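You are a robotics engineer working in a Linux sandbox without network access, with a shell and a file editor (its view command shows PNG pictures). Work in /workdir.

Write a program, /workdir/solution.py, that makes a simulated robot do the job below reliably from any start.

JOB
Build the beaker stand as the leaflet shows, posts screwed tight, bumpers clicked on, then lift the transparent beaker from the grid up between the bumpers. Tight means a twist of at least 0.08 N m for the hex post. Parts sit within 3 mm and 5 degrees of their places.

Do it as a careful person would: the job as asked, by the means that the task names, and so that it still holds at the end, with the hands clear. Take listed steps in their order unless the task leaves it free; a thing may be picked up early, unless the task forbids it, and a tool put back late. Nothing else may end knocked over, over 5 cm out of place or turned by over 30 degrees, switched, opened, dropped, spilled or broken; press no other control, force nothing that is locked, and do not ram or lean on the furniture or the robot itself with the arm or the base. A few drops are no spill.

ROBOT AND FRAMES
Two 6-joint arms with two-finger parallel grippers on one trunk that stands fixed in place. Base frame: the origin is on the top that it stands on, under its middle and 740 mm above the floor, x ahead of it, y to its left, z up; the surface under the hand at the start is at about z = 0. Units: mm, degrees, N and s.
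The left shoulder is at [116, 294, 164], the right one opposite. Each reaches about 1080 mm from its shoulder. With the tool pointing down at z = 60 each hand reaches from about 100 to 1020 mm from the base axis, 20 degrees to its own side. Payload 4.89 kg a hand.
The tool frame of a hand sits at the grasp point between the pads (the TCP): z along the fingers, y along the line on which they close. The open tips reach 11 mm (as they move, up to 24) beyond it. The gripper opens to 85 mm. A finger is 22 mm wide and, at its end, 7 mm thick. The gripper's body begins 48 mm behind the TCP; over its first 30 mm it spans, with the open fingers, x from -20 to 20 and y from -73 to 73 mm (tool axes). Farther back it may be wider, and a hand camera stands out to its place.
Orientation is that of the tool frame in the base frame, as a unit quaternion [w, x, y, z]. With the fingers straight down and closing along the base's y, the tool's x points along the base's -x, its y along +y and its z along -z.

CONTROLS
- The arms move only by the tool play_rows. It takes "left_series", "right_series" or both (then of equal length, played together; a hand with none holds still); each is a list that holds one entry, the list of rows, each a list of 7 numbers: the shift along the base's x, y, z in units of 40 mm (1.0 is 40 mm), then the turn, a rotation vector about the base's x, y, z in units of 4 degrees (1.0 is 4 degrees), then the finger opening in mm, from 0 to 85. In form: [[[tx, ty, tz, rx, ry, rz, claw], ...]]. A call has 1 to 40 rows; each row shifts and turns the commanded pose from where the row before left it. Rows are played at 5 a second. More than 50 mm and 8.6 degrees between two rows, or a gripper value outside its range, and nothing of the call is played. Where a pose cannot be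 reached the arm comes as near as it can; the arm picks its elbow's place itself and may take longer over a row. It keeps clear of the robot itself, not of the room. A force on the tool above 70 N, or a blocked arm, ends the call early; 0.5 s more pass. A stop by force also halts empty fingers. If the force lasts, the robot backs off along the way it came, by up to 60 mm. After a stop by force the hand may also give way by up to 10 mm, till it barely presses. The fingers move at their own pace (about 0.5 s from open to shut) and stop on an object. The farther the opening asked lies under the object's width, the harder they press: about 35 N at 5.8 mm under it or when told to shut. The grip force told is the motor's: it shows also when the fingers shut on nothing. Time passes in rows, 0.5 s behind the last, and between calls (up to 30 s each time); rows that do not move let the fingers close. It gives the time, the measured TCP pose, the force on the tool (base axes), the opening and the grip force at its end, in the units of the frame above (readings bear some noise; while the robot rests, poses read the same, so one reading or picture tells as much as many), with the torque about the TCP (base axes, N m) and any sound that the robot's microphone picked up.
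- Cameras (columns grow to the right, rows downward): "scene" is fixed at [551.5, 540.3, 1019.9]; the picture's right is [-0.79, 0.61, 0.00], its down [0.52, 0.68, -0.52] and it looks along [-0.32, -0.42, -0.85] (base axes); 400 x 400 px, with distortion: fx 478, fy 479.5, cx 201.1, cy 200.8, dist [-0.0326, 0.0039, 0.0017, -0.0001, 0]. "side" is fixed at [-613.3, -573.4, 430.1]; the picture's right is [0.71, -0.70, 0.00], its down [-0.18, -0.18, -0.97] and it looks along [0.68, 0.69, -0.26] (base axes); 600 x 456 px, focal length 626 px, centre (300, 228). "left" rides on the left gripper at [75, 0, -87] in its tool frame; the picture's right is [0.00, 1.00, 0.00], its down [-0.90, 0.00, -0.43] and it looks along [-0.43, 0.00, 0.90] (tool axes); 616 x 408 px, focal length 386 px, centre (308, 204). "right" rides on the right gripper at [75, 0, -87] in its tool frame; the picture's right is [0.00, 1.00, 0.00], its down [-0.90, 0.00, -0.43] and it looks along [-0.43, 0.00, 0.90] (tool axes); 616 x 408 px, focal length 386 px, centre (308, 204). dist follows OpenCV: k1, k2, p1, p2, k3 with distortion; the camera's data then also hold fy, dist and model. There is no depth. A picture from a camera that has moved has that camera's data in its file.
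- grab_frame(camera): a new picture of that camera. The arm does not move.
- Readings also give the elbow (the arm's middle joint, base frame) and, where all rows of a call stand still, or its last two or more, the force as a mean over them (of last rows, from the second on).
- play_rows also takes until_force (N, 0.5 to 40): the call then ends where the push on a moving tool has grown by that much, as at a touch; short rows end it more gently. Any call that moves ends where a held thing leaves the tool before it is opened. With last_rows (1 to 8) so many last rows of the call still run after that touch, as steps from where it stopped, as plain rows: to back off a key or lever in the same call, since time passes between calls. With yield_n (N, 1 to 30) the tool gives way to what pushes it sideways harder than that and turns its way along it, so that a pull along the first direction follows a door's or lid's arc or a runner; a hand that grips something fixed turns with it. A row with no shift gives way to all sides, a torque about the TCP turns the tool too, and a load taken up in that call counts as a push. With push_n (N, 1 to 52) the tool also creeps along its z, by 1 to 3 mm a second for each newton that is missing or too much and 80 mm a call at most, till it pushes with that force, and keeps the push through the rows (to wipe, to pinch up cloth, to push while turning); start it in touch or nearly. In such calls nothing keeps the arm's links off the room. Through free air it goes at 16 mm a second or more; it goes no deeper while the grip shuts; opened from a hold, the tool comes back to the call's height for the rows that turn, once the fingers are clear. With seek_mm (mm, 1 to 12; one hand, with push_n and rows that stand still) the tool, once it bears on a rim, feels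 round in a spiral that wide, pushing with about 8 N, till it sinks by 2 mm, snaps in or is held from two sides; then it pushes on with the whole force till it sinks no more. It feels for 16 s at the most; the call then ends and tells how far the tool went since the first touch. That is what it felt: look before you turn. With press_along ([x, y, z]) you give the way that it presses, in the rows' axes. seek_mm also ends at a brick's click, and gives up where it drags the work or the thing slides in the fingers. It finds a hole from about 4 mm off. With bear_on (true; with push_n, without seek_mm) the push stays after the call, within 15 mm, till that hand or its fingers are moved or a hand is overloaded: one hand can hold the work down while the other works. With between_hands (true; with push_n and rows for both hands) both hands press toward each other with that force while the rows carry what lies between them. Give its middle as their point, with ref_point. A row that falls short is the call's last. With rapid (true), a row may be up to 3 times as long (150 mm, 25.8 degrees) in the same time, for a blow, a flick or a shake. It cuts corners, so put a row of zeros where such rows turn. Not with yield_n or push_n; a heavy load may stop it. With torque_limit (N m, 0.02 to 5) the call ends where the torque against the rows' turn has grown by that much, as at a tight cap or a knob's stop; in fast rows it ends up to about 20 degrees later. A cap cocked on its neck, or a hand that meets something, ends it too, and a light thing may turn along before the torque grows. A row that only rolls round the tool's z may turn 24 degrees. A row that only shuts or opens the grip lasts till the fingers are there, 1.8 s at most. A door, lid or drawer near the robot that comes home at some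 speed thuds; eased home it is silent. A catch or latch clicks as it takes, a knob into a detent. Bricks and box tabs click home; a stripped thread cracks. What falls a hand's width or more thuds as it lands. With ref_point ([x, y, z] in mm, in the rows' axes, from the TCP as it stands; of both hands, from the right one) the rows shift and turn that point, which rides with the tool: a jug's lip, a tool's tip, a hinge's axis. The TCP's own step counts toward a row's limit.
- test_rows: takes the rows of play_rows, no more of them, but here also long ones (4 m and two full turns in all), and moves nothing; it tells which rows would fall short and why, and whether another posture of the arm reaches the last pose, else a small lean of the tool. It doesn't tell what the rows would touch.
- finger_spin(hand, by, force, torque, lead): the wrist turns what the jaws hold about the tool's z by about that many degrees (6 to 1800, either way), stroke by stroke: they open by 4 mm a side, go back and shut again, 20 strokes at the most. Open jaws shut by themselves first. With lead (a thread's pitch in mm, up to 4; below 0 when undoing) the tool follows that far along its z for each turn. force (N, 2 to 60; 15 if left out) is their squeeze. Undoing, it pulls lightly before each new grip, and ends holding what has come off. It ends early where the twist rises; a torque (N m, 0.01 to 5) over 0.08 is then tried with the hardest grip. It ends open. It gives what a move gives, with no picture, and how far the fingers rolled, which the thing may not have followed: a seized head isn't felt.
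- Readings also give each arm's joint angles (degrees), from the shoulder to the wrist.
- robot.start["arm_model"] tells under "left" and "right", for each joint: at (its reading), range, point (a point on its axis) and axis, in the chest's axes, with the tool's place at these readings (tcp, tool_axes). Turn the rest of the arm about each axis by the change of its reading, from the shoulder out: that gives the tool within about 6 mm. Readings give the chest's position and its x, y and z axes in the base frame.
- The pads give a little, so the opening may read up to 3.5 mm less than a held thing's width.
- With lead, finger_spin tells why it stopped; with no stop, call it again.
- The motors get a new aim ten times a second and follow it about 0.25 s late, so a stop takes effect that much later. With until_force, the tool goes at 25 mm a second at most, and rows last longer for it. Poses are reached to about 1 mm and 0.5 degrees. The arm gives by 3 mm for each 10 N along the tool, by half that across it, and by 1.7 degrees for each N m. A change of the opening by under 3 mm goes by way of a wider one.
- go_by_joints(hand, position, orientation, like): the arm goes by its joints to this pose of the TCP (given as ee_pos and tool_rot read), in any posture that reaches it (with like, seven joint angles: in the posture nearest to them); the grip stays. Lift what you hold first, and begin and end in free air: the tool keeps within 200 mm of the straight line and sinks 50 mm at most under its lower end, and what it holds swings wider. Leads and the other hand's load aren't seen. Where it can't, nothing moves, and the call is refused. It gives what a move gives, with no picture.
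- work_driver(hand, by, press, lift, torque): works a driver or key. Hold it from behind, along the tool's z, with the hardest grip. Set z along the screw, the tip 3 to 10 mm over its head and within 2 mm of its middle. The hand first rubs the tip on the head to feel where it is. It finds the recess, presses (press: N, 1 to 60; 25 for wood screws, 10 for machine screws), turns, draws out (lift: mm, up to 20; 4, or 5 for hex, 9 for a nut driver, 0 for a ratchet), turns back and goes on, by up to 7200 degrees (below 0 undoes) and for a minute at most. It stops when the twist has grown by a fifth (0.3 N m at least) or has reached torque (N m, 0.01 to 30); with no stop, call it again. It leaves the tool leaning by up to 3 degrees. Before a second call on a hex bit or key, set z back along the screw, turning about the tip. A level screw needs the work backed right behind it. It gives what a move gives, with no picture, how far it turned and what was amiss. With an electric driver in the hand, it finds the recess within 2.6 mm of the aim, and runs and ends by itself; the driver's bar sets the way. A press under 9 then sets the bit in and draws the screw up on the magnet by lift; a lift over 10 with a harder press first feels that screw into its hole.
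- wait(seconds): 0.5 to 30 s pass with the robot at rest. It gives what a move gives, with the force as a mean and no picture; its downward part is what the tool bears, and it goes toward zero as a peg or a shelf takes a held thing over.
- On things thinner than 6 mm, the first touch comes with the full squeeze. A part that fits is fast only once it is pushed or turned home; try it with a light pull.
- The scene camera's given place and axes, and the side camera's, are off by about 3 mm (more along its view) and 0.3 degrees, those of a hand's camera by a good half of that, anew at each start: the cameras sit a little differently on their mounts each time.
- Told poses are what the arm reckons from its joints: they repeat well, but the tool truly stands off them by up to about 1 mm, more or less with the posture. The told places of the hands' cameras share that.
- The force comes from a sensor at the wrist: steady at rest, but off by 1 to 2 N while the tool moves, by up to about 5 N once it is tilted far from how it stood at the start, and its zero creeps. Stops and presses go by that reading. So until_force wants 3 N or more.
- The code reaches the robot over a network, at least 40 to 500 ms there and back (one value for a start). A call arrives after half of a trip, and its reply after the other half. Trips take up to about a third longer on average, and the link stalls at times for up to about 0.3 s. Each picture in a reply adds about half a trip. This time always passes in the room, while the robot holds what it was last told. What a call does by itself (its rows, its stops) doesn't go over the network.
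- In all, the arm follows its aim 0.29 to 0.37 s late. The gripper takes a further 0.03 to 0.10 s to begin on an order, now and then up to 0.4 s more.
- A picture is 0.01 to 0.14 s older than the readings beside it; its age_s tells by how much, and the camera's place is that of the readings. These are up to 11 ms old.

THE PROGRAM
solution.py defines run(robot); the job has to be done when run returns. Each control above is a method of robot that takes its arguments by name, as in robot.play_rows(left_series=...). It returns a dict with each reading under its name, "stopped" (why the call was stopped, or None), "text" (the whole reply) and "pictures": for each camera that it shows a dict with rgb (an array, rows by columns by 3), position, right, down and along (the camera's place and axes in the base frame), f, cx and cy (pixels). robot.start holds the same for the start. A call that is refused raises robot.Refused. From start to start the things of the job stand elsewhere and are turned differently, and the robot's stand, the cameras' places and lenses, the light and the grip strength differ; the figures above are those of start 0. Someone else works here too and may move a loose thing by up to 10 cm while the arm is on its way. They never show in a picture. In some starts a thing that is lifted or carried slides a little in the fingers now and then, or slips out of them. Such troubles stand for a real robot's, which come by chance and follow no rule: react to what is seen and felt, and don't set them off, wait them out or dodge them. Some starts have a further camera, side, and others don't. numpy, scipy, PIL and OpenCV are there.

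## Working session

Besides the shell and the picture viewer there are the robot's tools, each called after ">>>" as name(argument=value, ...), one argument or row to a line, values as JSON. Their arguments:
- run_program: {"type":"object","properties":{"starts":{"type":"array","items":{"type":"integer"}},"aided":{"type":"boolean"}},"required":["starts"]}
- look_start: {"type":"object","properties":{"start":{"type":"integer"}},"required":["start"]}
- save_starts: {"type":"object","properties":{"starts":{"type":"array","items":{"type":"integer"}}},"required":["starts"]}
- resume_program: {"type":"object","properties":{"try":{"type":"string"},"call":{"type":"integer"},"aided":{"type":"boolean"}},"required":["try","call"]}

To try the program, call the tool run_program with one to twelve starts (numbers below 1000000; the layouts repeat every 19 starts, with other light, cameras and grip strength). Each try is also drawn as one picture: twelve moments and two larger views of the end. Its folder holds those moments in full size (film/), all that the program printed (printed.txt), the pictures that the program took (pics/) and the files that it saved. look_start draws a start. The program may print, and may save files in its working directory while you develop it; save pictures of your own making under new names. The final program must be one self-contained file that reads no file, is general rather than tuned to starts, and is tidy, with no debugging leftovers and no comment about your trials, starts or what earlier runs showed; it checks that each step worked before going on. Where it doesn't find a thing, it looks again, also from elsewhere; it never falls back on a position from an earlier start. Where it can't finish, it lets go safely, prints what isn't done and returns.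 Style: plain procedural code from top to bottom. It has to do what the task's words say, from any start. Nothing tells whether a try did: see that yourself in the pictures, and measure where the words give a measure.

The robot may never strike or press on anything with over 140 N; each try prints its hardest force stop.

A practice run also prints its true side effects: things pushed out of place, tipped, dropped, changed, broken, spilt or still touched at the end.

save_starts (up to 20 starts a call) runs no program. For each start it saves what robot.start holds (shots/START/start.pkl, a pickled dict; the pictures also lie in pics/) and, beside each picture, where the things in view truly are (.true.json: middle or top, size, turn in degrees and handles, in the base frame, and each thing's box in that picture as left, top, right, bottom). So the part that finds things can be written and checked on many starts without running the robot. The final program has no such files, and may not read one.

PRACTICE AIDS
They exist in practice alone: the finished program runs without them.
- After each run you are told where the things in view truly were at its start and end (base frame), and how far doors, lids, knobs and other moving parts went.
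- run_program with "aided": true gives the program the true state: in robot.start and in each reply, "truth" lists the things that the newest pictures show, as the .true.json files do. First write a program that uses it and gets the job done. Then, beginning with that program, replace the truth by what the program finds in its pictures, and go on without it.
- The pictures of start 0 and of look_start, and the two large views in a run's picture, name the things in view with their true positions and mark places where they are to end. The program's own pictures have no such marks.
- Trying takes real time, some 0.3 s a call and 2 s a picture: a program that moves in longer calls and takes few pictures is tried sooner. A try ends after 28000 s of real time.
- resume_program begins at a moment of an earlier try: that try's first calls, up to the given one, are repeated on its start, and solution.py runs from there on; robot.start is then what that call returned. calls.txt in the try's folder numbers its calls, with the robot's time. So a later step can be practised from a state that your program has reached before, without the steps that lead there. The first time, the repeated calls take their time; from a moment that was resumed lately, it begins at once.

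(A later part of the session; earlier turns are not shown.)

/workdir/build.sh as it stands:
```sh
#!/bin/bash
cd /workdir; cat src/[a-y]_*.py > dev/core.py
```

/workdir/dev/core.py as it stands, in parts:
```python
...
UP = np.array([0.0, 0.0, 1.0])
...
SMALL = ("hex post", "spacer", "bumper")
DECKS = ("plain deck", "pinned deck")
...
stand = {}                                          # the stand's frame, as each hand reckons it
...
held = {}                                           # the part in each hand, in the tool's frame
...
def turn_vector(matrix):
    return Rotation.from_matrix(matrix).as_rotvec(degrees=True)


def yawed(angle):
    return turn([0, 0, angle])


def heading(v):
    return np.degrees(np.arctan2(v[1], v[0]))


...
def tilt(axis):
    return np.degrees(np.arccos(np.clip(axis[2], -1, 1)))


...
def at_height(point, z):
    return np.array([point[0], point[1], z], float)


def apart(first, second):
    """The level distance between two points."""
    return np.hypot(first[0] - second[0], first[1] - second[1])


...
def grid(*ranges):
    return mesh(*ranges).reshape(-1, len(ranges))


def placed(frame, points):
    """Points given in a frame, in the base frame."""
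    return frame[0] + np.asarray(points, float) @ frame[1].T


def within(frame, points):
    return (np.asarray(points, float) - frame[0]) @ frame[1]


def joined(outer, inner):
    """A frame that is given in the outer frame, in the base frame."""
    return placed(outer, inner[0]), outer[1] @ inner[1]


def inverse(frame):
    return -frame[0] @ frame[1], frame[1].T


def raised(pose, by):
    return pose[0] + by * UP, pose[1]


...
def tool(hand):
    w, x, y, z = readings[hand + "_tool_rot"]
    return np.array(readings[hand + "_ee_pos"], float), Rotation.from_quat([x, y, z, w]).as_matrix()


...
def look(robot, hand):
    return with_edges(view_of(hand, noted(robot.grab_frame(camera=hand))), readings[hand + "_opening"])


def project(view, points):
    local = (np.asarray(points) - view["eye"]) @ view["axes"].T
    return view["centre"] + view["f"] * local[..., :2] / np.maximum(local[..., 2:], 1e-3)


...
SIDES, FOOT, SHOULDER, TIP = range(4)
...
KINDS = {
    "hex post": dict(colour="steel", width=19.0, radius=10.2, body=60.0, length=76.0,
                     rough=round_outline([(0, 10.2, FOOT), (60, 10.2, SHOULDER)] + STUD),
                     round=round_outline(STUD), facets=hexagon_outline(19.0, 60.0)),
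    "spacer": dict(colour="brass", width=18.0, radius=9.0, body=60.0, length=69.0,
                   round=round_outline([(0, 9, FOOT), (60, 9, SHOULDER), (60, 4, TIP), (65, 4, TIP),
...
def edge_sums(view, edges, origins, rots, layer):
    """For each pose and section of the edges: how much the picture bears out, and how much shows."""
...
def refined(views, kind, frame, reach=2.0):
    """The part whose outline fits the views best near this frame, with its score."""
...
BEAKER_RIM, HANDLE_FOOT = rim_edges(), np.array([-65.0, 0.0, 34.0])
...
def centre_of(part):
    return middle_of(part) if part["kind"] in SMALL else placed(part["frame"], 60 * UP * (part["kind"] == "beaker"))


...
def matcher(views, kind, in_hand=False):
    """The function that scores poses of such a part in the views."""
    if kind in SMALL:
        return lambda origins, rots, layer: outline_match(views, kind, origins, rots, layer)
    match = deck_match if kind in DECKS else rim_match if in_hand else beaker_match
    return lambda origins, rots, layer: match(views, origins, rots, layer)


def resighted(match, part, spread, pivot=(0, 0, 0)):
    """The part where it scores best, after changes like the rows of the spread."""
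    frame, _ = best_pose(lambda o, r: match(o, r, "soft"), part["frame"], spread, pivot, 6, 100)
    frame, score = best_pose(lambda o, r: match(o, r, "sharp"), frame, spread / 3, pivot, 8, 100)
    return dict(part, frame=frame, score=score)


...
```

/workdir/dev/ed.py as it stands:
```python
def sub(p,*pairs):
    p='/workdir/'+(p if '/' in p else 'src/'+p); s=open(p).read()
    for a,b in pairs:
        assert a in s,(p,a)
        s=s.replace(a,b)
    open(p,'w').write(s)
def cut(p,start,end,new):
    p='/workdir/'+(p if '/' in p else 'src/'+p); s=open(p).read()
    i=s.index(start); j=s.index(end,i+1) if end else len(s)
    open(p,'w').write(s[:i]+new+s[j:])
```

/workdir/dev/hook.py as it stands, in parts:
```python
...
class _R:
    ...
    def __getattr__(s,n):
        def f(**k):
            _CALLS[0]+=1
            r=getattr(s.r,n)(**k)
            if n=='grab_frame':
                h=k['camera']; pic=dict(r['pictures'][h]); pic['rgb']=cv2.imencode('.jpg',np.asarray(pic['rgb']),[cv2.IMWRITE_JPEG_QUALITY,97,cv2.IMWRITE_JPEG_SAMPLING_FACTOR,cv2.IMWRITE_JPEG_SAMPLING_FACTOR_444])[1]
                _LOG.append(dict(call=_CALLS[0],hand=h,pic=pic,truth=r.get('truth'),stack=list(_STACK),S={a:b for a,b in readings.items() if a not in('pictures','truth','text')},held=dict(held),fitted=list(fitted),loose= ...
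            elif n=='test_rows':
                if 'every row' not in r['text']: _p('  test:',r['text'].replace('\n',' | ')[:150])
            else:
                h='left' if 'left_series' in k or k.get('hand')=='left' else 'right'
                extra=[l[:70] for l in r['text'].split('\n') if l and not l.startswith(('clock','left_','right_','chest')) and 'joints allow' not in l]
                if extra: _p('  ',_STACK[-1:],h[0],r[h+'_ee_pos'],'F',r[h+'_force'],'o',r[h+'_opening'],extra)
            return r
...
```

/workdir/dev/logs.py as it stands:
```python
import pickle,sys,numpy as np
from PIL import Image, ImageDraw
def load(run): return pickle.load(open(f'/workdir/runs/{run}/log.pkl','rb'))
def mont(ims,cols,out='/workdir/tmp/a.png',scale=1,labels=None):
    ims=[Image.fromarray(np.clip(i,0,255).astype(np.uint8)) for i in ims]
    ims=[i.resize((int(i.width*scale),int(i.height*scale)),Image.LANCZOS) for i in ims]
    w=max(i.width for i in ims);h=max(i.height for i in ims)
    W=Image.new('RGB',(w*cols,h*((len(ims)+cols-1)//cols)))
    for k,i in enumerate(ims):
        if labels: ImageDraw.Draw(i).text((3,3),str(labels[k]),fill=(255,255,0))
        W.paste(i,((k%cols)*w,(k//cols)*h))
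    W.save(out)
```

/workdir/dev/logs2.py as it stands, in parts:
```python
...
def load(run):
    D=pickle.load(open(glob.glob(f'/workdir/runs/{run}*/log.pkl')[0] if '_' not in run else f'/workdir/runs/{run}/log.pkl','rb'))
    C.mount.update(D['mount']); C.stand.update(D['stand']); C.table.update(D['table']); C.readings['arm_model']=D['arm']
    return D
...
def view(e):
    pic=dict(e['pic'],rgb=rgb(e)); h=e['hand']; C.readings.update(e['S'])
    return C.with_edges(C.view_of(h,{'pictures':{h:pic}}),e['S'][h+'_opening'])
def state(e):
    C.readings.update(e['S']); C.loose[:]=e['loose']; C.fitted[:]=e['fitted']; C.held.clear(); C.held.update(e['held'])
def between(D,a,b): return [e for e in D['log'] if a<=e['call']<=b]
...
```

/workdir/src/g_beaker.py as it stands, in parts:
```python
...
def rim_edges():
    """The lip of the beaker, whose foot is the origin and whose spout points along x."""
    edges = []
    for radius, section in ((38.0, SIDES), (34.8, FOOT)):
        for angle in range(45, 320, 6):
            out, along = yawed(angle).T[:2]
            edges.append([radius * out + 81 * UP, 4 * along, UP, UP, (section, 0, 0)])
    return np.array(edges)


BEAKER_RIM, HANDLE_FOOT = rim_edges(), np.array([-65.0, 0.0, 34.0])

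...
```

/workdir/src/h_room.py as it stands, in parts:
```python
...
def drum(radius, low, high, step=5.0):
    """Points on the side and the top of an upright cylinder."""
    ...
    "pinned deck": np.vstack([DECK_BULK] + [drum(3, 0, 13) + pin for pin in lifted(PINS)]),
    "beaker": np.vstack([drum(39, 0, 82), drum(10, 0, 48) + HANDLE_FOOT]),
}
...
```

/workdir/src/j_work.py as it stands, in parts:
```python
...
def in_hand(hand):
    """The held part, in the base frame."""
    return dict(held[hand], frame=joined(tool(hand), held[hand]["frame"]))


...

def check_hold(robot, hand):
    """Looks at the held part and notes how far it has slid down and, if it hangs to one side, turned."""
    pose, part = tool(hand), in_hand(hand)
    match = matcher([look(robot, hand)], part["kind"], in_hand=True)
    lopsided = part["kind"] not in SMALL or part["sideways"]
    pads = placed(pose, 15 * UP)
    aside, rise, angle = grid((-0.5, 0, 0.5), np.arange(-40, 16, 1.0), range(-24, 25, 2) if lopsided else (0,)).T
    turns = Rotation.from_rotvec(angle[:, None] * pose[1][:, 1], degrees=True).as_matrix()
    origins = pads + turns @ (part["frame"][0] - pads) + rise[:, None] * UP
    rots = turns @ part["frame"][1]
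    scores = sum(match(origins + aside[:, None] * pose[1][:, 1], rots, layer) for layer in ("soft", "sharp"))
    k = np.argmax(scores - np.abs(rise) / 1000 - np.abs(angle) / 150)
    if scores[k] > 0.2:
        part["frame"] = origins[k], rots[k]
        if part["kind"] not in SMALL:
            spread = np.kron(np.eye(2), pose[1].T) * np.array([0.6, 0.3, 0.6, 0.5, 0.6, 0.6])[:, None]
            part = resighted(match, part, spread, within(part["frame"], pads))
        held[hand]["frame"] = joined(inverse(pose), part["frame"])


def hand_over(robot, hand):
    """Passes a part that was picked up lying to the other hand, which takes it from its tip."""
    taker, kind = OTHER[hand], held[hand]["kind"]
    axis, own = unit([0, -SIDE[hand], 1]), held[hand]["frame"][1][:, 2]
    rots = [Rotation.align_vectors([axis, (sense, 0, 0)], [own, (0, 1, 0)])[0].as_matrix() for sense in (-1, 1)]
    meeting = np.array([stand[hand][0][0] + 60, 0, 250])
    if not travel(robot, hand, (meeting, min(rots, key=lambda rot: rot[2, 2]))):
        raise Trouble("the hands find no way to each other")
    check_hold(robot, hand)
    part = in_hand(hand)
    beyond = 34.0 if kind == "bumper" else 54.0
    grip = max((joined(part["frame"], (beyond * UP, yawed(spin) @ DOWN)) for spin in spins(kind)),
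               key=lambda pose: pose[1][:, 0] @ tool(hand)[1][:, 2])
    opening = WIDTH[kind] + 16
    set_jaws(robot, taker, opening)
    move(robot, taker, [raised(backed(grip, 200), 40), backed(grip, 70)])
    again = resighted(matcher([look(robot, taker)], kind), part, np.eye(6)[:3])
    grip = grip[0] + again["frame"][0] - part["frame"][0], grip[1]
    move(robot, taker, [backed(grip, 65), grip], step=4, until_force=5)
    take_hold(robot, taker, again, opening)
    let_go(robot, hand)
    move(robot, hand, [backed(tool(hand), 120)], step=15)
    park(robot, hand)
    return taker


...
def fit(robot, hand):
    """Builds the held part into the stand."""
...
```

View /workdir/tmp/a.png

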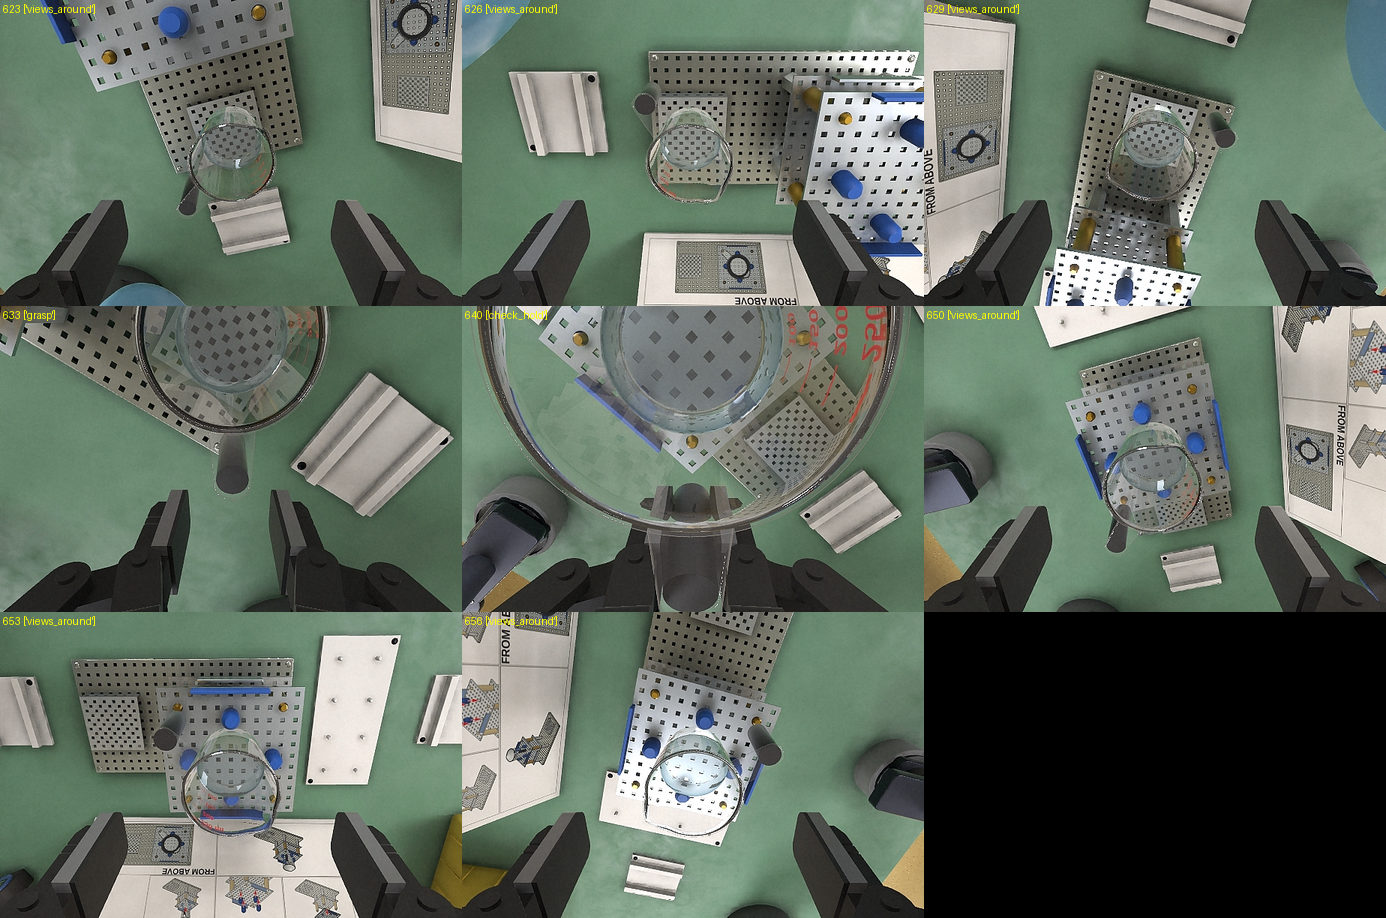

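```bash
cd /workdir; cat > tmp/e2.py <<'E'
import sys; sys.path.insert(0,'/workdir/dev')
from logs2 import *
D=load('017_start2')
def ov(v,fr,half=75,out=650):
    mid=C.placed(fr,[-10,0,70]); c=C.project(v,mid); d=(mid-v['eye'])@v['axes'][2]
    s=out/(2*half*v['f']/d); M=np.array([[s,0,out/2-s*c[0]],[0,s,out/2-s*c[1]]])
    im=cv2.warpAffine(v['rgb'],M,(out,out),flags=cv2.INTER_CUBIC).clip(0,255).astype(np.uint8)
    P=np.vstack([C.placed(fr,C.BEAKER_RIM[:,0]),C.placed(fr,C.KINDS['handle']['round'][:,0]+C.HANDLE_FOOT)])
    for p in C.project(v,P):
        q=M@[p[0],p[1],1]; cv2.circle(im,(int(q[0]*16),int(q[1]*16)),16,(255,0,0),-1,cv2.LINE_AA,4)
    return im
E=between(D,618,633); V=[view(e) for e in E]
fr=(np.array([320.4,-165.5,31.]),C.yawed(33))
mont([ov(v,fr) for v in V],2)
E
python3 tmp/e2.py; cat shots/2/pics/*scene*true.json | python3 -c "
import json,sys
for t in json.load(sys.stdin):
    if 'beaker' in t['name']: print(t)" 2>&1 | head
```

```text
Traceback (most recent call last):
  File "<string>", line 4, in <module>
    if 'beaker' in t['name']: print(t)
                   ~^^^^^^^^
TypeError: string indices must be integers, not 'str'
```

View /workdir/tmp/a.png

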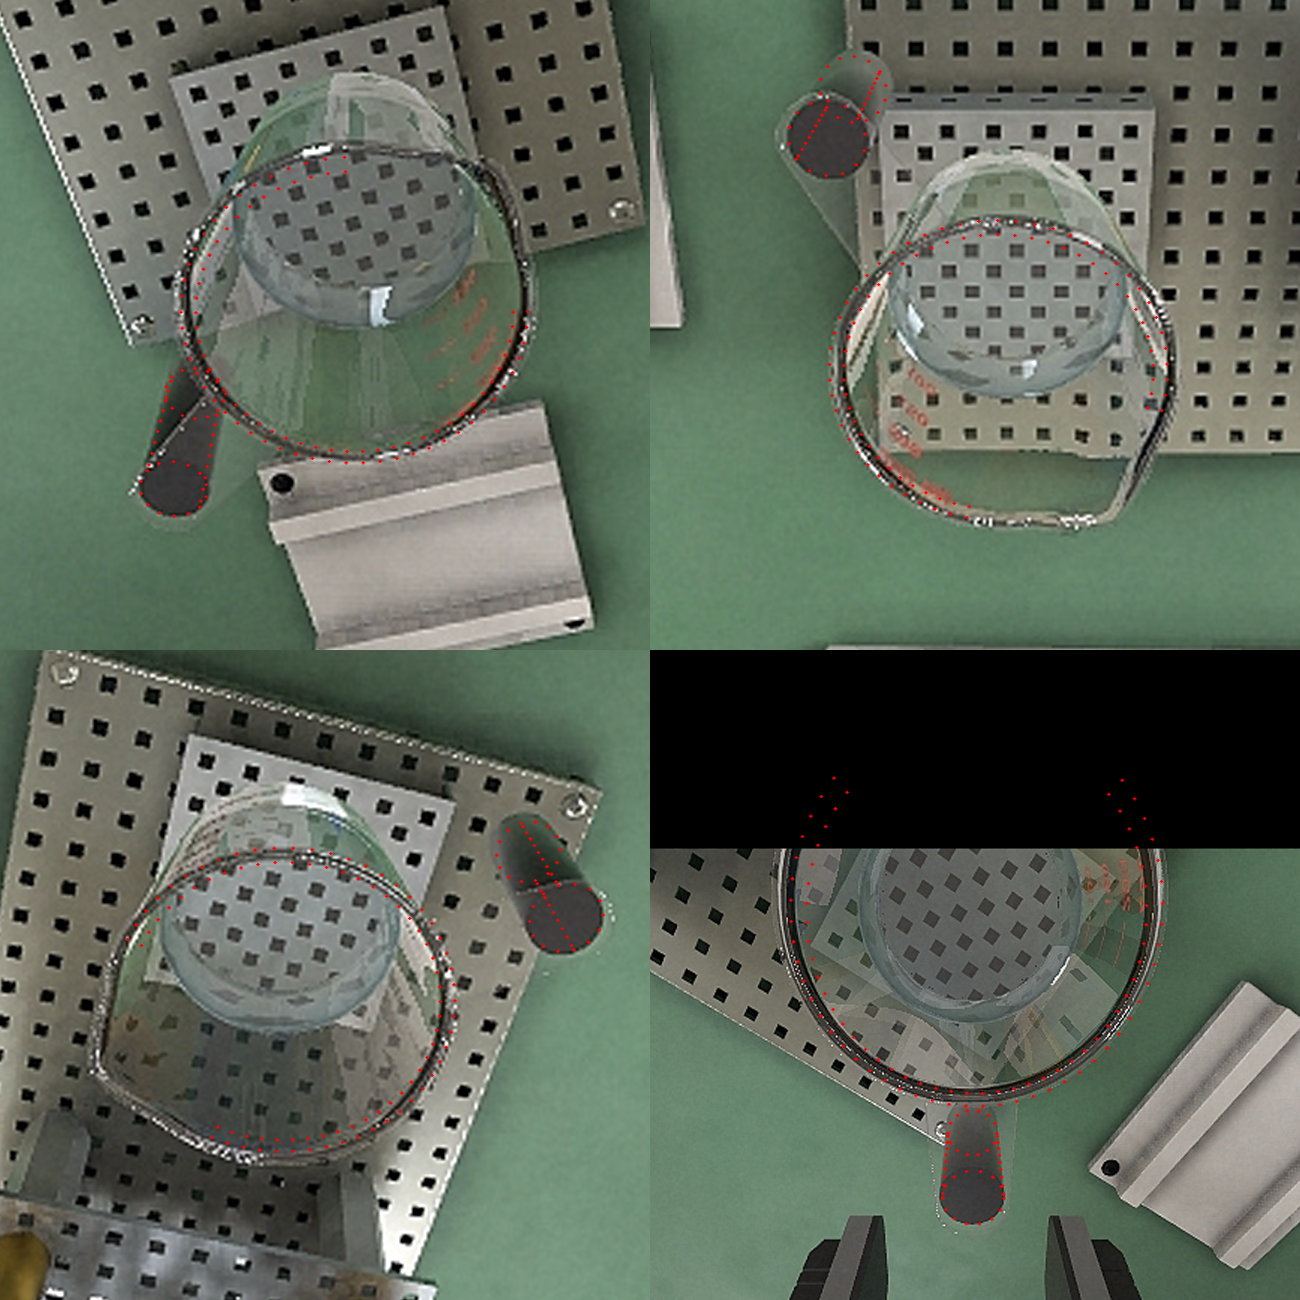

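```bash
cd /workdir; cat > tmp/e3.py <<'E'
import sys; sys.path.insert(0,'/workdir/dev')
from logs2 import *
from scipy.optimize import minimize
def ring(r,h):
    return np.array([[r*C.yawed(a)[:,0]+h*C.UP,4*C.yawed(a)[:,1],C.UP,C.UP,(0,0,0)] for a in range(50,312,4)])
def sc(V,fr,r,h,layer):
    t=sum(C.edge_sums(v,ring(r,h),fr[0][None],fr[1][None],layer) for v in V).sum(axis=2)
    return float(t[0,0]/t[1,0])
for run,a,b,z in [('017_start2',618,633,31),('017_start2',645,660,138.7),('017_start13',700,715,31),('017_start13',727,740,138.7),('017_start3',682,703,31)]:
    D=load(run); E=between(D,a,b); V=[view(e) for e in E]
    t=[t for t in E[0]['truth'] if 'beaker' in t['name']][0]
    c=np.array(t['centre']); yaw=t['yaw']; o=C.at_height(c+18*C.yawed(yaw)[:,0],z)
    fr=(o,C.yawed(yaw))
    # handle alone
    hd=C.refined(V,'handle',(C.placed(fr,C.HANDLE_FOOT),np.eye(3)))
    best=None
    for r0 in (37,38,39):
        f=lambda x:-(sc(V,(o+[x[0],x[1],0],fr[1]),x[2]+1.4,x[3],'soft')+sc(V,(o+[x[0],x[1],0],fr[1]),x[2]-1.4,x[3],'soft'))
        x0=np.array([0,0,r0,81.]); R=minimize(f,x0,method='Nelder-Mead',options=dict(initial_simplex=np.vstack([x0,x0+np.eye(4)]),xatol=.03,fatol=1e-4))
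        if best is None or R.fun<best.fun: best=R
    x=best.x; ax=o+[x[0],x[1],0]
    d=ax-hd['frame'][0]
    print(run,t['centre'],yaw,'fit',x.round(2).tolist(),round(best.fun/2,2),'axis',ax,'handle',hd['frame'][0],round(hd['score'],2),'dist',round(np.hypot(*d[:2]),2),'yaw',round(C.heading(d),1),'stand',C.stand['left'][0])
    print('   ',' '.join('%.1f:%.2f'%(r,sc(V,(ax,fr[1]),r,x[3],'sharp')) for r in np.arange(34,42,.5)))
E
python3 tmp/e3.py
```

```text
017_start2 [306.0, -175.0, 72.0] 34.0 fit [-0.14, 1.19, 37.65, 79.51] -0.52 axis [ 320.8 -163.7   31. ] handle [ 266.2 -200.8   65.7] 0.28 dist 65.93 yaw 34.2 stand [318.1   0.5  12.4]
    34.0:0.07 34.5:0.07 35.0:0.08 35.5:0.21 36.0:0.34 36.5:0.32 37.0:0.28 37.5:0.25 38.0:0.25 38.5:0.27 39.0:0.30 39.5:0.25 40.0:0.20 40.5:0.18 41.0:0.10 41.5:0.04
017_start2 [305.0, -13.0, 180.0] 46.0 fit [-0.04, 0.74, 37.8, 80.26] -0.56 axis [317.5   0.7 138.7] handle [271.5 -46.6 174. ] 0.28 dist 65.97 yaw 45.8 stand [318.1   0.5  12.4]
    34.0:0.06 34.5:0.09 35.0:0.11 35.5:0.17 36.0:0.35 36.5:0.38 37.0:0.25 37.5:0.27 38.0:0.31 38.5:0.30 39.0:0.34 39.5:0.28 40.0:0.23 40.5:0.18 41.0:0.09 41.5:0.05
017_start13 [360.0, -170.0, 72.0] 33.0 fit [-0.62, -0.13, 37.76, 79.45] -0.52 axis [ 374.5 -160.3   31. ] handle [ 319.3 -196.5   65. ] 0.27 dist 66.03 yaw 33.3 stand [367.4   0.2  12. ]
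    34.0:0.08 34.5:0.08 35.0:0.09 35.5:0.25 36.0:0.32 36.5:0.32 37.0:0.29 37.5:0.29 38.0:0.26 38.5:0.20 39.0:0.27 39.5:0.27 40.0:0.20 40.5:0.14 41.0:0.08 41.5:0.05
017_start13 [357.0, -11.0, 180.0] 44.0 fit [0.04, 0.92, 37.82, 79.94] -0.54 axis [370.    2.4 138.7] handle [323.  -43.7 173.5] 0.28 dist 65.86 yaw 44.5 stand [367.4   0.2  12. ]
    34.0:0.06 34.5:0.09 35.0:0.10 35.5:0.14 36.0:0.34 36.5:0.41 37.0:0.28 37.5:0.24 38.0:0.31 38.5:0.32 39.0:0.29 39.5:0.24 40.0:0.22 40.5:0.17 41.0:0.11 41.5:0.06
017_start3 [303.0, -223.0, 72.0] 35.0 fit [-0.35, -0.45, 37.83, 79.55] -0.53 axis [ 317.4 -213.1   31. ] handle [ 263.4 -251.1   65.4] 0.26 dist 66.01 yaw 35.2 stand [317.6 -51.2  12.2]
    34.0:0.07 34.5:0.08 35.0:0.11 35.5:0.20 36.0:0.36 36.5:0.34 37.0:0.29 37.5:0.32 38.0:0.23 38.5:0.24 39.0:0.23 39.5:0.30 40.0:0.23 40.5:0.13 41.0:0.10 41.5:0.08
```

```bash
cd /workdir
python3 - <<'E'
import sys; sys.path.insert(0,'dev')
from ed import *
sub('g_beaker.py',("((38.0, SIDES), (34.8, FOOT))","((39.2, SIDES), (36.3, FOOT))"),("radius * out + 81 * UP","radius * out + 79.7 * UP"),("np.array([-65.0, 0.0, 34.0])","np.array([-66.0, 0.0, 34.5])"))
sub('h_room.py',("drum(39, 0, 82)","drum(40, 0, 82)"))
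cut('j_work.py','def check_hold(','def hand_over(','''def check_hold(robot, hand):
    """Looks at the held part and notes how far it has slid down and turned between the pads."""
    pose, part = tool(hand), in_hand(hand)
    match = matcher([look(robot, hand)], part["kind"], in_hand=True)
    (origin, rot), pads, closing = part["frame"], placed(pose, 15 * UP), pose[1][:, 1]
    rise, ahead, angle = grid(np.arange(-40, 16, 1.0), (-1.5, 0, 1.5), range(-24, 25, 3)).T
    turns = Rotation.from_rotvec(angle[:, None] * closing, degrees=True).as_matrix()
    origins = pads + turns @ (origin - pads) + rise[:, None] * UP + ahead[:, None] * np.cross(closing, UP)
    scores = match(origins, turns @ rot, "soft") - np.abs(angle) / 200
    spread = np.kron(np.eye(2), pose[1].T) * np.array([0.8, 0.4, 0.8, 0.4, 1.2, 0.5])[:, None]
    fits = [resighted(match, part, spread, within(part["frame"], pads))]
    for _ in range(5):
        k = np.argmax(scores)
        guess = origins[k], turns[k] @ rot
        fits.append(resighted(match, dict(part, frame=guess), spread, within(guess, pads)))
        scores[(np.abs(rise - rise[k]) < 3) & (np.abs(angle - angle[k]) < 5)] = -1
    best = max(fits, key=lambda fit: fit["score"] - np.linalg.norm(turn_vector(fit["frame"][1] @ rot.T)) / 250)
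    if best["score"] < 0.17:
        return
    frame = best["frame"]
    if part["kind"] not in DECKS:       # a small change is likelier an error of the picture
        if np.degrees(np.arccos(min(1.0, frame[1][:, 2] @ rot[:, 2]))) < 4:
            middle = within(frame, centre_of(best))
            frame = centre_of(best) - rot @ middle, rot
        if apart(frame[0], origin) < 1.8:
            frame = at_height(origin, frame[0][2]), frame[1]
    held[hand]["frame"] = joined(inverse(pose), frame)


''')
sub('../dev/hook.py',("held=dict(held),","held={a:dict(b) for a,b in held.items()},"))
E
./build.sh
cat > dev/evalhold.py <<'E'
import sys; sys.path.insert(0,'/workdir/dev')
from logs2 import *
import time
N={'hex post':'hex post','spacer':'brass spacer','bumper':'guide bumper','plain deck':'plain deck','pinned deck':'pinned deck','beaker':'small transparent beaker'}
OFF={'hex post':0.0,'spacer':0.0,'bumper':0.0,'plain deck':5.8,'pinned deck':6,'beaker':-19}
rs=C.resighted; F=[]
def rs2(*a): r=rs(*a); F.append(r); return r
C.resighted=rs2
for run in sys.argv[1:]:
    D=load(run)
    for e in D['log']:
        if e['stack'][-1:]!=['check_hold']: continue
        v=view(e); state(e); h=e['hand']; C.held[h]=dict(C.held[h]); C.held[h].setdefault('sideways',False)
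        C.look=lambda r,h:v
        p0=C.in_hand(h); k=p0['kind']
        if len(sys.argv)>1 and k in C.SMALL and e['call']%2: C.held[h]['frame']=C.joined(C.inverse(C.tool(h)),C.raised(p0['frame'],12.4))
        F.clear(); t0=time.time(); C.check_hold(None,h); p=C.in_hand(h)
        c=C.centre_of(p); own=[t for t in e['truth'] if t['name']==N[k]]
        t=min(own,key=lambda t:np.linalg.norm(np.array(t['centre'])-c)); tc=np.array(t['centre'])-OFF[k]*C.UP
        if k=='beaker': tc+=18*C.yawed(t['yaw'])[:,0]
        print(run[2:3]+run[9:],e['call'],k[:6],'err',c-tc,'tilt %.1f/%d'%(C.tilt(p['frame'][1][:,2]),t['tilt']),'was',C.centre_of(p0)-tc,' '.join('%.2f'%f['score'] for f in F),'%.1fs'%(time.time()-t0))
E
python3 dev/evalhold.py 017_start6 017_start2 017_start13 017_start3
```

```text
76 143 hex po err [ 0.1 -0.4  0. ] tilt 0.4/0 was [ 0.1 -0.4  0.4] 0.17 0.35 0.31 0.32 0.22 0.15 0.1s
76 173 hex po err [-1.  -0.4 -1.2] tilt 0.1/0 was [-1.  -0.4 -0.1] 0.25 0.36 0.35 0.27 0.26 0.18 0.1s
76 176 hex po err [-0.9 -0.7 -0.1] tilt 0.1/0 was [-0.9 -0.7 -0.2] 0.39 0.43 0.44 0.46 0.27 0.27 0.1s
76 204 hex po err [-0.4 -0.5  0.3] tilt 0.1/0 was [-0.4 -0.5 -0.1] 0.36 0.20 0.33 0.28 0.24 0.33 0.1s
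76 234 hex po err [ 0.   0.4 -1.8] tilt 0.1/0 was [ 0.   0.4 -0. ] 0.45 0.45 0.44 0.43 0.31 0.28 0.1s
76 288 plain  err [-0.4 -0.5  0.3] tilt 2.1/2 was [-0.4 -0.5  0.3] 0.41 0.41 0.29 0.29 0.41 0.39 0.6s
76 327 spacer err [-0.4 -0.4 -3. ] tilt 0.3/0 was [-0.4 -0.4  0.1] 0.19 0.31 0.33 0.31 0.33 0.25 0.1s
76 354 spacer err [ 0.4  0.3 -0.6] tilt 0.1/0 was [ 0.4  0.3 -0. ] 0.42 0.42 0.42 0.29 0.27 0.42 0.1s
76 384 spacer err [ 0.4 -0.6  0.3] tilt 0.1/0 was [ 0.4 -0.6 -0. ] 0.32 0.32 0.31 0.27 0.20 0.20 0.1s
76 412 spacer err [ 0.6  1.4 -1.4] tilt 45.9/45 was [  0.5  -2.7 -11.7] 0.31 0.31 0.27 0.28 0.38 0.30 0.1s
76 425 spacer err [-3.7 -4.  -3.4] tilt 0.4/12 was [-5.3 -6.6 -4.6] 0.22 0.26 0.26 0.21 0.24 0.24 0.1s
76 428 spacer err [ -4.3  -3.4 -13. ] tilt 8.5/13 was [-6.2 -6.2 -4.3] 0.16 0.21 0.17 0.17 0.17 0.20 0.1s
72 143 bumper err [-1.4 -0.1 -0.6] tilt 0.3/0 was [-1.4 -0.1  0.9] 0.04 0.34 0.32 0.35 0.31 0.25 0.0s
72 170 hex po err [-0.4  0.6 -1.1] tilt 0.1/0 was [-0.4  0.6  0.2] 0.38 0.38 0.29 0.28 0.33 0.38 0.1s
72 200 hex po err [-0.7  0.  -1.1] tilt 0.1/0 was [-0.7  0.  -0.5] 0.38 0.38 0.39 0.32 0.37 0.30 0.1s
72 230 hex po err [-0.8  0.1  0.1] tilt 0.2/0 was [-0.8  0.1 -1.1] 0.41 0.41 0.43 0.38 0.20 0.11 0.1s
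72 260 hex po err [-0.4 -0.3 -1.1] tilt 0.2/0 was [-0.4 -0.3 -1.2] 0.39 0.44 0.39 0.19 0.31 0.16 0.1s
72 305 plain  err [-0.7  1.   0.2] tilt 1.0/1 was [-0.5  1.  -0.1] 0.50 0.50 0.32 0.31 0.50 0.33 0.4s
72 344 spacer err [-0.4 -0.7 -0.5] tilt 0.4/0 was [-0.4 -0.7 -1. ] 0.32 0.32 0.21 0.30 0.24 0.21 0.1s
72 373 spacer err [ 0.  -0.7 -1.6] tilt 0.2/0 was [ 0.  -0.7 -0.1] 0.08 0.31 0.30 0.25 0.27 0.31 0.1s
72 403 spacer err [-0.6  0.2 -0.7] tilt 0.2/0 was [-0.6  0.2 -1.2] 0.12 0.31 0.29 0.24 0.26 0.29 0.1s
72 430 spacer err [0.3 0.7 0.1] tilt 0.3/0 was [0.3 0.7 0.2] 0.31 0.31 0.30 0.14 0.32 0.22 0.1s
72 471 pinned err [0.4 0.2 0.8] tilt 1.6/1 was [0.4 0.2 0.6] 0.51 0.51 0.35 0.51 0.33 0.35 0.5s
72 514 bumper err [ 2.   0.7 -3.5] tilt 0.1/0 was [-0.  -0.1 -0.8] 0.36 0.36 0.34 0.33 0.36 0.30 0.0s
72 543 bumper err [ 0.1  0.2 -1.5] tilt 0.4/1 was [ 0.1  0.2 -0.4] 0.07 0.36 0.36 0.26 0.18 0.18 0.0s
72 572 bumper err [ 0.3  0.4 -1.5] tilt 0.1/0 was [ 0.3  0.4 -0.7] 0.35 0.35 0.35 0.35 0.15 0.29 0.0s
72 601 bumper err [-0.6  0.1 -1.7] tilt 0.2/0 was [-0.6  0.1 -0.8] 0.11 0.34 0.36 0.28 0.32 0.17 0.0s
72 640 beaker err [0.4 1.  3.6] tilt 3.2/0 was [-1.4 -0.9  1.6] 0.31 0.31 0.29 0.29 0.36 0.31 0.1s
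713 143 hex po err [ 0.1  0.2 -3.8] tilt 0.1/0 was [ 0.1  0.2 -2.2] 0.09 0.35 0.34 0.27 0.31 0.31 0.1s
713 173 hex po err [ 1.  -0.1 -1.1] tilt 0.1/0 was [ 1.  -0.1  0.1] 0.28 0.36 0.29 0.23 0.39 0.30 0.1s
713 203 hex po err [-0.1  0.2  2.1] tilt 0.5/0 was [-0.1  0.2 -0.8] 0.09 0.28 0.31 0.33 0.33 0.29 0.1s
713 233 hex po err [ 0.4 -1.1 -4.1] tilt 0.2/0 was [-0.3  0.7 -1.4] 0.14 0.33 0.40 0.24 0.37 0.30 0.1s
713 236 hex po err [-0.4  0.2 -3.1] tilt 0.2/0 was [-0.4  0.2 -0.9] 0.41 0.30 0.41 0.29 0.16 0.30 0.1s
713 279 plain  err [-0.9  0.1 -1.1] tilt 0.9/1 was [-0.9  0.1 -1.1] 0.51 0.51 0.35 0.35 0.49 0.32 0.4s
713 318 spacer err [ 0.6  0.1 -1.4] tilt 0.4/1 was [ 0.6  0.1 -0.4] 0.32 0.32 0.32 0.31 0.19 0.17 0.1s
713 345 spacer err [-0.2 -0.1 -1.2] tilt 0.2/0 was [-0.2 -0.1 -0.7] 0.16 0.36 0.36 0.28 0.33 0.19 0.1s
713 348 spacer err [-0.9  0.2 -0.7] tilt 0.3/0 was [-0.9  0.2 -0.6] 0.29 0.29 0.29 0.26 0.20 0.14 0.1s
713 374 spacer err [ 1.4  2.3 -2.7] tilt 0.3/0 was [ 0.1  0.6 -1.3] 0.34 0.34 0.38 0.28 0.33 0.38 0.1s
713 400 spacer err [ 0.1 -0.1 -1.6] tilt 46.9/46 was [ 0.1 -0.1 -1.7] 0.50 0.50 0.37 0.50 0.31 0.50 0.1s
713 413 spacer err [ 1.3  0.2 -0. ] tilt 0.1/1 was [ 1.3  0.2 -0.4] 0.11 0.40 0.40 0.35 0.27 0.27 0.1s
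713 489 pinned err [-0.4  0.2 -0. ] tilt 2.2/2 was [-0.4  0.2 -0.1] 0.51 0.51 0.49 0.48 0.50 0.50 0.5s
713 530 bumper err [-1.  -0.2 -3. ] tilt 0.3/0 was [-1.  -0.2 -1.4] 0.33 0.33 0.32 0.34 0.27 0.22 0.0s
713 559 bumper err [ 0.6  0.1 -2.8] tilt 0.3/1 was [ 0.6  0.1 -1.7] 0.09 0.41 0.39 0.39 0.38 0.27 0.0s
713 588 bumper err [-0.1  0.2 -3.4] tilt 0.2/1 was [-0.1  0.2 -1.5] 0.40 0.40 0.39 0.25 0.19 0.38 0.0s
713 617 bumper err [ 0.2  0.2 -2.3] tilt 0.2/0 was [0.2 0.2 0.4] 0.05 0.41 0.36 0.38 0.19 0.34 0.0s
713 722 beaker err [0.3 1.2 0.6] tilt 3.7/0 was [0.3 1.2 0.7] 0.33 0.35 0.34 0.37 0.36 0.31 0.1s
73 143 bumper err [ 0.4 -1.1 -2.4] tilt 0.2/2 was [ 0.4 -1.1 -2. ] 0.08 0.39 0.36 0.40 0.36 0.38 0.0s
73 170 hex po err [-0.  -0.6  0.9] tilt 0.4/1 was [-0.  -0.6 -0.5] 0.14 0.35 0.16 0.14 0.16 0.14 0.1s
73 173 hex po err [ 0.2 -0.2 -3.8] tilt 0.2/0 was [ 0.2 -0.2 -1.4] 0.18 0.34 0.35 0.28 0.26 0.42 0.1s
73 202 hex po err [-0.6  2.1  3.4] tilt 0.4/0 was [-0.3 -0.1 -1.3] 0.16 0.19 0.14 0.18 0.14 0.22 0.1s
73 232 hex po err [-0.4 -0.9 -0.5] tilt 0.4/0 was [-0.4 -0.9 -0.4] 0.40 0.33 0.37 0.35 0.25 0.40 0.1s
73 262 hex po err [ 0.3 -0.7 -3.1] tilt 0.1/0 was [ 0.3 -0.7 -1.9] 0.37 0.21 0.29 0.32 0.37 0.26 0.1s
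73 304 plain  err [-0.4 -0.4 -1.1] tilt 1.0/1 was [-0.5 -0.1  0.7] 0.30 0.42 0.32 0.32 0.31 0.30 0.4s
73 307 plain  err [-0.4 -0.2  0.5] tilt 2.0/3 was [-0.3 -0.1  0.3] 0.37 0.37 0.29 0.37 0.30 0.36 0.4s
73 344 spacer err [-0.2 -0.5 -2.4] tilt 0.2/0 was [-0.2 -0.5 -0.3] 0.31 0.31 0.31 0.28 0.18 0.22 0.1s
73 373 spacer err [ 0.1 -0.   0.2] tilt 0.3/0 was [ 0.1 -0.   0.9] 0.10 0.29 0.28 0.27 0.27 0.22 0.1s
73 402 spacer err [-0.5  0.3 -1.7] tilt 0.2/0 was [-0.5  0.3 -0.1] 0.30 0.30 0.27 0.24 0.21 0.22 0.1s
73 405 spacer err [ 0.  -0.5 -2.3] tilt 0.2/0 was [ 0.  -0.5 -0.4] 0.13 0.28 0.27 0.27 0.22 0.20 0.1s
73 431 spacer err [-0.1 -0.7 -0.8] tilt 0.2/0 was [-0.1 -0.7 -0.9] 0.11 0.36 0.36 0.34 0.29 0.29 0.1s
73 475 pinned err [-0.6 -0.3  0.2] tilt 1.1/1 was [-0.6 -0.3  0.1] 0.56 0.56 0.38 0.55 0.35 0.35 0.6s
73 518 bumper err [ 1.3  0.1 -3. ] tilt 0.1/1 was [-0.9 -0.1  0.2] 0.29 0.29 0.27 0.29 0.26 0.28 0.0s
73 545 bumper err [-0.4  0.1 -0.9] tilt 0.2/0 was [-0.4  0.1 -0.1] 0.09 0.39 0.37 0.37 0.32 0.29 0.0s
73 572 bumper err [-1.3 -0.5 -1.2] tilt 0.2/0 was [-1.3 -0.5  0.9] 0.36 0.36 0.35 0.36 0.22 0.31 0.0s
73 601 bumper err [ 0.7 -0.9 -2.4] tilt 0.3/0 was [ 0.7 -0.9 -2.3] 0.12 0.44 0.44 0.38 0.22 0.24 0.0s
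73 712 beaker err [-0.2  2.   4.6] tilt 2.5/0 was [-0.2  2.   2.8] 0.37 0.35 0.32 0.35 0.34 0.32 0.1sTraceback (most recent call last):
  File "<stdin>", line 35, in <module>
  File "/workdir/dev/ed.py", line 2, in sub
    p='/workdir/'+(p if '/' in p else 'src/'+p); s=open(p).read()
                                                   ~~~~^^^
FileNotFoundError: [Errno 2] No such file or directory: '/workdir/../dev/hook.py'
```

```bash
cd /workdir; python3 - <<'E'
import sys; sys.path.insert(0,'dev')
from ed import *
cut('j_work.py','def check_hold(','def hand_over(','''def check_hold(robot, hand):
    """Looks at the held part and notes how far it has slid down and, if it hangs to one side, turned."""
    pose, part = tool(hand), in_hand(hand)
    (origin, rot), kind = part["frame"], part["kind"]
    outline = matcher([look(robot, hand)], kind, in_hand=True)
    lopsided = kind not in SMALL or part["sideways"]
    pads, closing = placed(pose, 15 * UP), pose[1][:, 1]

    def match(origins, rots, layer):
        turned = np.degrees(Rotation.from_matrix(rots @ rot.T).magnitude())
        return outline(origins, rots, layer) - np.minimum(turned, 5) * (0 if kind in DECKS else 0.015)

    aside, rise, angle = grid((-0.5, 0, 0.5), np.arange(-40, 16, 1.0), range(-24, 25, 2) if lopsided else (0,)).T
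    turns = Rotation.from_rotvec(angle[:, None] * closing, degrees=True).as_matrix()
    origins, rots = pads + turns @ (origin - pads) + rise[:, None] * UP, turns @ rot
    scores = sum(match(origins + aside[:, None] * closing, rots, layer) for layer in ("soft", "sharp"))
    scores = scores / 2 - np.abs(rise) / 2000 - np.abs(angle) / 300
    guesses = [dict(part, score=0.1)]
    for _ in range(5):
        k = np.argmax(scores)
        guesses.append(dict(part, frame=(origins[k], rots[k]), score=scores[k]))
        scores[(np.abs(rise - rise[k]) < 3) & (np.abs(angle - angle[k]) < 5)] = -1
    if lopsided:
        spread = np.kron(np.eye(2), pose[1].T) * np.array([0.8, 0.4, 0.8, 0.5, 0.8, 0.6])[:, None]
        guesses = [dict(part, score=0.17)] + [resighted(match, each, spread, within(each["frame"], pads))
                                              for each in guesses]
    held[hand]["frame"] = joined(inverse(pose), max(guesses, key=lambda each: each["score"])["frame"])


''')
sub('dev/hook.py',("held=dict(held),","held={a:dict(b) for a,b in held.items()},"))
E
./build.sh; sed -i "s/^OFF=.*/OFF={'hex post':1.0,'spacer':0.8,'bumper':0.5,'plain deck':5.8,'pinned deck':6,'beaker':-19}/" dev/evalhold.py
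python3 - <<'E'
import re
s=open('/workdir/dev/evalhold.py').read()
s=s.replace("        F.clear();","        if k=='beaker': C.held[h]['frame']=(np.array([65.5,0,54.5]),C.inverse(C.tool(h))[1]@C.yawed(C.heading(C.tool(h)[1][:,0]))); p0=C.in_hand(h)\n        F.clear();")
open('/workdir/dev/evalhold.py','w').write(s)
E
python3 dev/evalhold.py 017_start6 017_start2 017_start13 017_start3 | awk '{print}' | cut -c1-130
```

```text
76 143 hex po err [ 0.1 -0.4  1.8] tilt 0.4/0 was [ 0.1 -0.4  1.4]  0.0s
76 173 hex po err [-1.  -0.4  1.3] tilt 0.1/0 was [-1.  -0.4  0.9]  0.0s
76 176 hex po err [-0.9 -0.7  0.8] tilt 0.1/0 was [-0.9 -0.7  0.8]  0.0s
76 204 hex po err [-0.4 -0.5  0.9] tilt 0.1/0 was [-0.4 -0.5  0.9]  0.0s
76 234 hex po err [0.  0.4 1. ] tilt 0.1/0 was [0.  0.4 1. ]  0.0s
76 288 plain  err [-0.4 -0.5  0.4] tilt 2.1/2 was [-0.4 -0.5  0.3] 0.41 0.41 0.41 0.38 0.27 0.38 0.9s
76 327 spacer err [-0.4 -0.4  0.3] tilt 0.3/0 was [-0.4 -0.4  0.9]  0.0s
76 354 spacer err [0.4 0.3 0.8] tilt 0.1/0 was [0.4 0.3 0.8]  0.0s
76 384 spacer err [ 0.4 -0.6  0.8] tilt 0.1/0 was [ 0.4 -0.6  0.8]  0.0s
76 412 spacer err [  0.   -2.5 -10.2] tilt 57.1/45 was [  0.5  -2.7 -10.9] 0.28 0.28 0.27 0.29 0.30 0.22 0.1s
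76 425 spacer err [-5.3 -6.6 15.6] tilt 0.4/12 was [-5.3 -6.6 -3.8]  0.0s
76 428 spacer err [-6.2 -6.2 -3.5] tilt 0.3/13 was [-6.2 -6.2 -3.5]  0.0s
72 143 bumper err [-1.4 -0.1  1.8] tilt 0.3/0 was [-1.4 -0.1  1.4]  0.0s
72 170 hex po err [-0.4  0.6  1.2] tilt 0.1/0 was [-0.4  0.6  1.2]  0.0s
72 200 hex po err [-0.7  0.   0.5] tilt 0.1/0 was [-0.7  0.   0.5]  0.0s
72 230 hex po err [-0.8  0.1 -0.1] tilt 0.2/0 was [-0.8  0.1 -0.1]  0.0s
72 260 hex po err [-0.4 -0.3 -0.2] tilt 0.2/0 was [-0.4 -0.3 -0.2]  0.0s
72 305 plain  err [-0.7  1.   0.2] tilt 1.0/1 was [-0.5  1.  -0.1] 0.50 0.50 0.50 0.49 0.30 0.14 0.7s
72 344 spacer err [-0.4 -0.7 -0.2] tilt 0.4/0 was [-0.4 -0.7 -0.2]  0.0s
72 373 spacer err [ 0.  -0.7  0.1] tilt 0.2/0 was [ 0.  -0.7  0.7]  0.0s
72 403 spacer err [-0.6  0.2  0. ] tilt 0.2/0 was [-0.6  0.2 -0.4]  0.0s
72 430 spacer err [0.3 0.7 1. ] tilt 0.3/0 was [0.3 0.7 1. ]  0.0s
72 471 pinned err [0.4 0.2 0.8] tilt 1.6/1 was [0.4 0.2 0.6] 0.51 0.51 0.51 0.48 0.32 0.31 0.6s
72 514 bumper err [-0.  -0.1 -0.3] tilt 0.1/0 was [-0.  -0.1 -0.3]  0.0s
72 543 bumper err [0.1 0.2 0.5] tilt 0.4/1 was [0.1 0.2 0.1]  0.0s
72 572 bumper err [ 0.3  0.4 -0.2] tilt 0.1/0 was [ 0.3  0.4 -0.2]  0.0s
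72 601 bumper err [-0.6  0.1  0.1] tilt 0.2/0 was [-0.6  0.1 -0.3]  0.0s
72 640 beaker err [0.3 0.9 3.6] tilt 1.0/0 was [-0.8  0.2 -0.1] 0.28 0.27 0.27 0.29 0.33 0.22 0.1s
713 143 hex po err [ 0.1  0.2 -0.8] tilt 0.1/0 was [ 0.1  0.2 -1.2]  0.0s
713 173 hex po err [ 1.  -0.1  0.5] tilt 0.1/0 was [ 1.  -0.1  1.1]  0.0s
713 203 hex po err [-0.1  0.2  0.6] tilt 0.5/0 was [-0.1  0.2  0.2]  0.0s
713 233 hex po err [-0.3  0.7 -0. ] tilt 0.2/0 was [-0.3  0.7 -0.4]  0.0s
713 236 hex po err [-0.4  0.2  0.1] tilt 0.2/0 was [-0.4  0.2  0.1]  0.0s
713 279 plain  err [-0.9  0.1 -1.1] tilt 0.8/1 was [-0.9  0.1 -1.1] 0.51 0.51 0.48 0.48 0.33 0.30 0.6s
713 318 spacer err [0.6 0.1 0.4] tilt 0.4/1 was [0.6 0.1 0.4]  0.0s
713 345 spacer err [-0.2 -0.1  0.5] tilt 0.2/0 was [-0.2 -0.1  0.1]  0.0s
713 348 spacer err [-0.9  0.2  0.2] tilt 0.3/0 was [-0.9  0.2  0.2]  0.0s
713 374 spacer err [ 0.1  0.6 -0.5] tilt 0.3/0 was [ 0.1  0.6 -0.5]  0.0s
713 400 spacer err [-0.1 -0.6 -0.7] tilt 45.7/46 was [ 0.1 -0.1 -0.9] 0.48 0.48 0.48 0.28 0.19 0.46 0.1s
713 413 spacer err [ 1.3  0.2 -0.2] tilt 0.1/1 was [1.3 0.2 0.4]  0.0s
713 489 pinned err [-0.4  0.2  0. ] tilt 2.2/2 was [-0.4  0.2 -0.1] 0.51 0.51 0.46 0.48 0.31 0.32 0.8s
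713 530 bumper err [-1.  -0.2 -0.9] tilt 0.3/0 was [-1.  -0.2 -0.9]  0.0s
713 559 bumper err [ 0.6  0.1 -0.8] tilt 0.3/1 was [ 0.6  0.1 -1.2]  0.0s
713 588 bumper err [-0.1  0.2 -1. ] tilt 0.2/1 was [-0.1  0.2 -1. ]  0.0s
713 617 bumper err [0.2 0.2 0.3] tilt 0.2/0 was [0.2 0.2 0.9]  0.0s
713 722 beaker err [0.4 1.  0.6] tilt 0.9/0 was [-0.3  0.5 -0.4] 0.30 0.36 0.30 0.33 0.32 0.28 0.1s
73 143 bumper err [ 0.4 -1.1 -1.1] tilt 0.2/2 was [ 0.4 -1.1 -1.5]  0.0s
73 170 hex po err [-0.  -0.6  0.5] tilt 0.4/1 was [-0.  -0.6  0.5]  0.0s
73 173 hex po err [ 0.2 -0.2 -0. ] tilt 0.2/0 was [ 0.2 -0.2 -0.4]  0.0s
73 202 hex po err [-0.3 -0.1 -0.3] tilt 0.4/0 was [-0.3 -0.1 -0.3]  0.0s
73 232 hex po err [-0.4 -0.9  0.6] tilt 0.4/0 was [-0.4 -0.9  0.6]  0.0s
73 262 hex po err [ 0.3 -0.7 -0.9] tilt 0.1/0 was [ 0.3 -0.7 -0.9]  0.0s
73 304 plain  err [-0.5 -0.4 -1.1] tilt 0.5/1 was [-0.5 -0.1  0.7] 0.32 0.32 0.31 0.30 0.44 0.31 0.7s
73 307 plain  err [-0.6 -0.1 -0.9] tilt 3.3/3 was [-0.3 -0.1  0.3] 0.37 0.37 0.37 0.37 0.29 0.42 0.7s
73 344 spacer err [-0.2 -0.5  0.5] tilt 0.2/0 was [-0.2 -0.5  0.5]  0.0s
73 373 spacer err [ 0.1 -0.   2.1] tilt 0.3/0 was [ 0.1 -0.   1.7]  0.0s
73 402 spacer err [-0.5  0.3  0.7] tilt 0.2/0 was [-0.5  0.3  0.7]  0.0s
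73 405 spacer err [ 0.  -0.5 -0.2] tilt 0.2/0 was [ 0.  -0.5  0.4]  0.0s
73 431 spacer err [-0.1 -0.7  0.3] tilt 0.2/0 was [-0.1 -0.7 -0.1]  0.0s
73 475 pinned err [-0.6 -0.3  0.2] tilt 1.1/1 was [-0.6 -0.3  0.1] 0.56 0.56 0.56 0.52 0.32 0.32 0.6s
73 518 bumper err [-0.9 -0.1  0.7] tilt 0.1/1 was [-0.9 -0.1  0.7]  0.0s
73 545 bumper err [-0.4  0.1  0.8] tilt 0.2/0 was [-0.4  0.1  0.4]  0.0s
73 572 bumper err [-1.3 -0.5  1.4] tilt 0.2/0 was [-1.3 -0.5  1.4]  0.0s
73 601 bumper err [ 0.7 -0.9 -1.4] tilt 0.3/0 was [ 0.7 -0.9 -1.8]  0.0s
73 712 beaker err [-1.4  0.7  4.6] tilt 2.7/0 was [0.7 1.6 0.8] 0.27 0.27 0.32 0.26 0.33 0.23 0.1s
```

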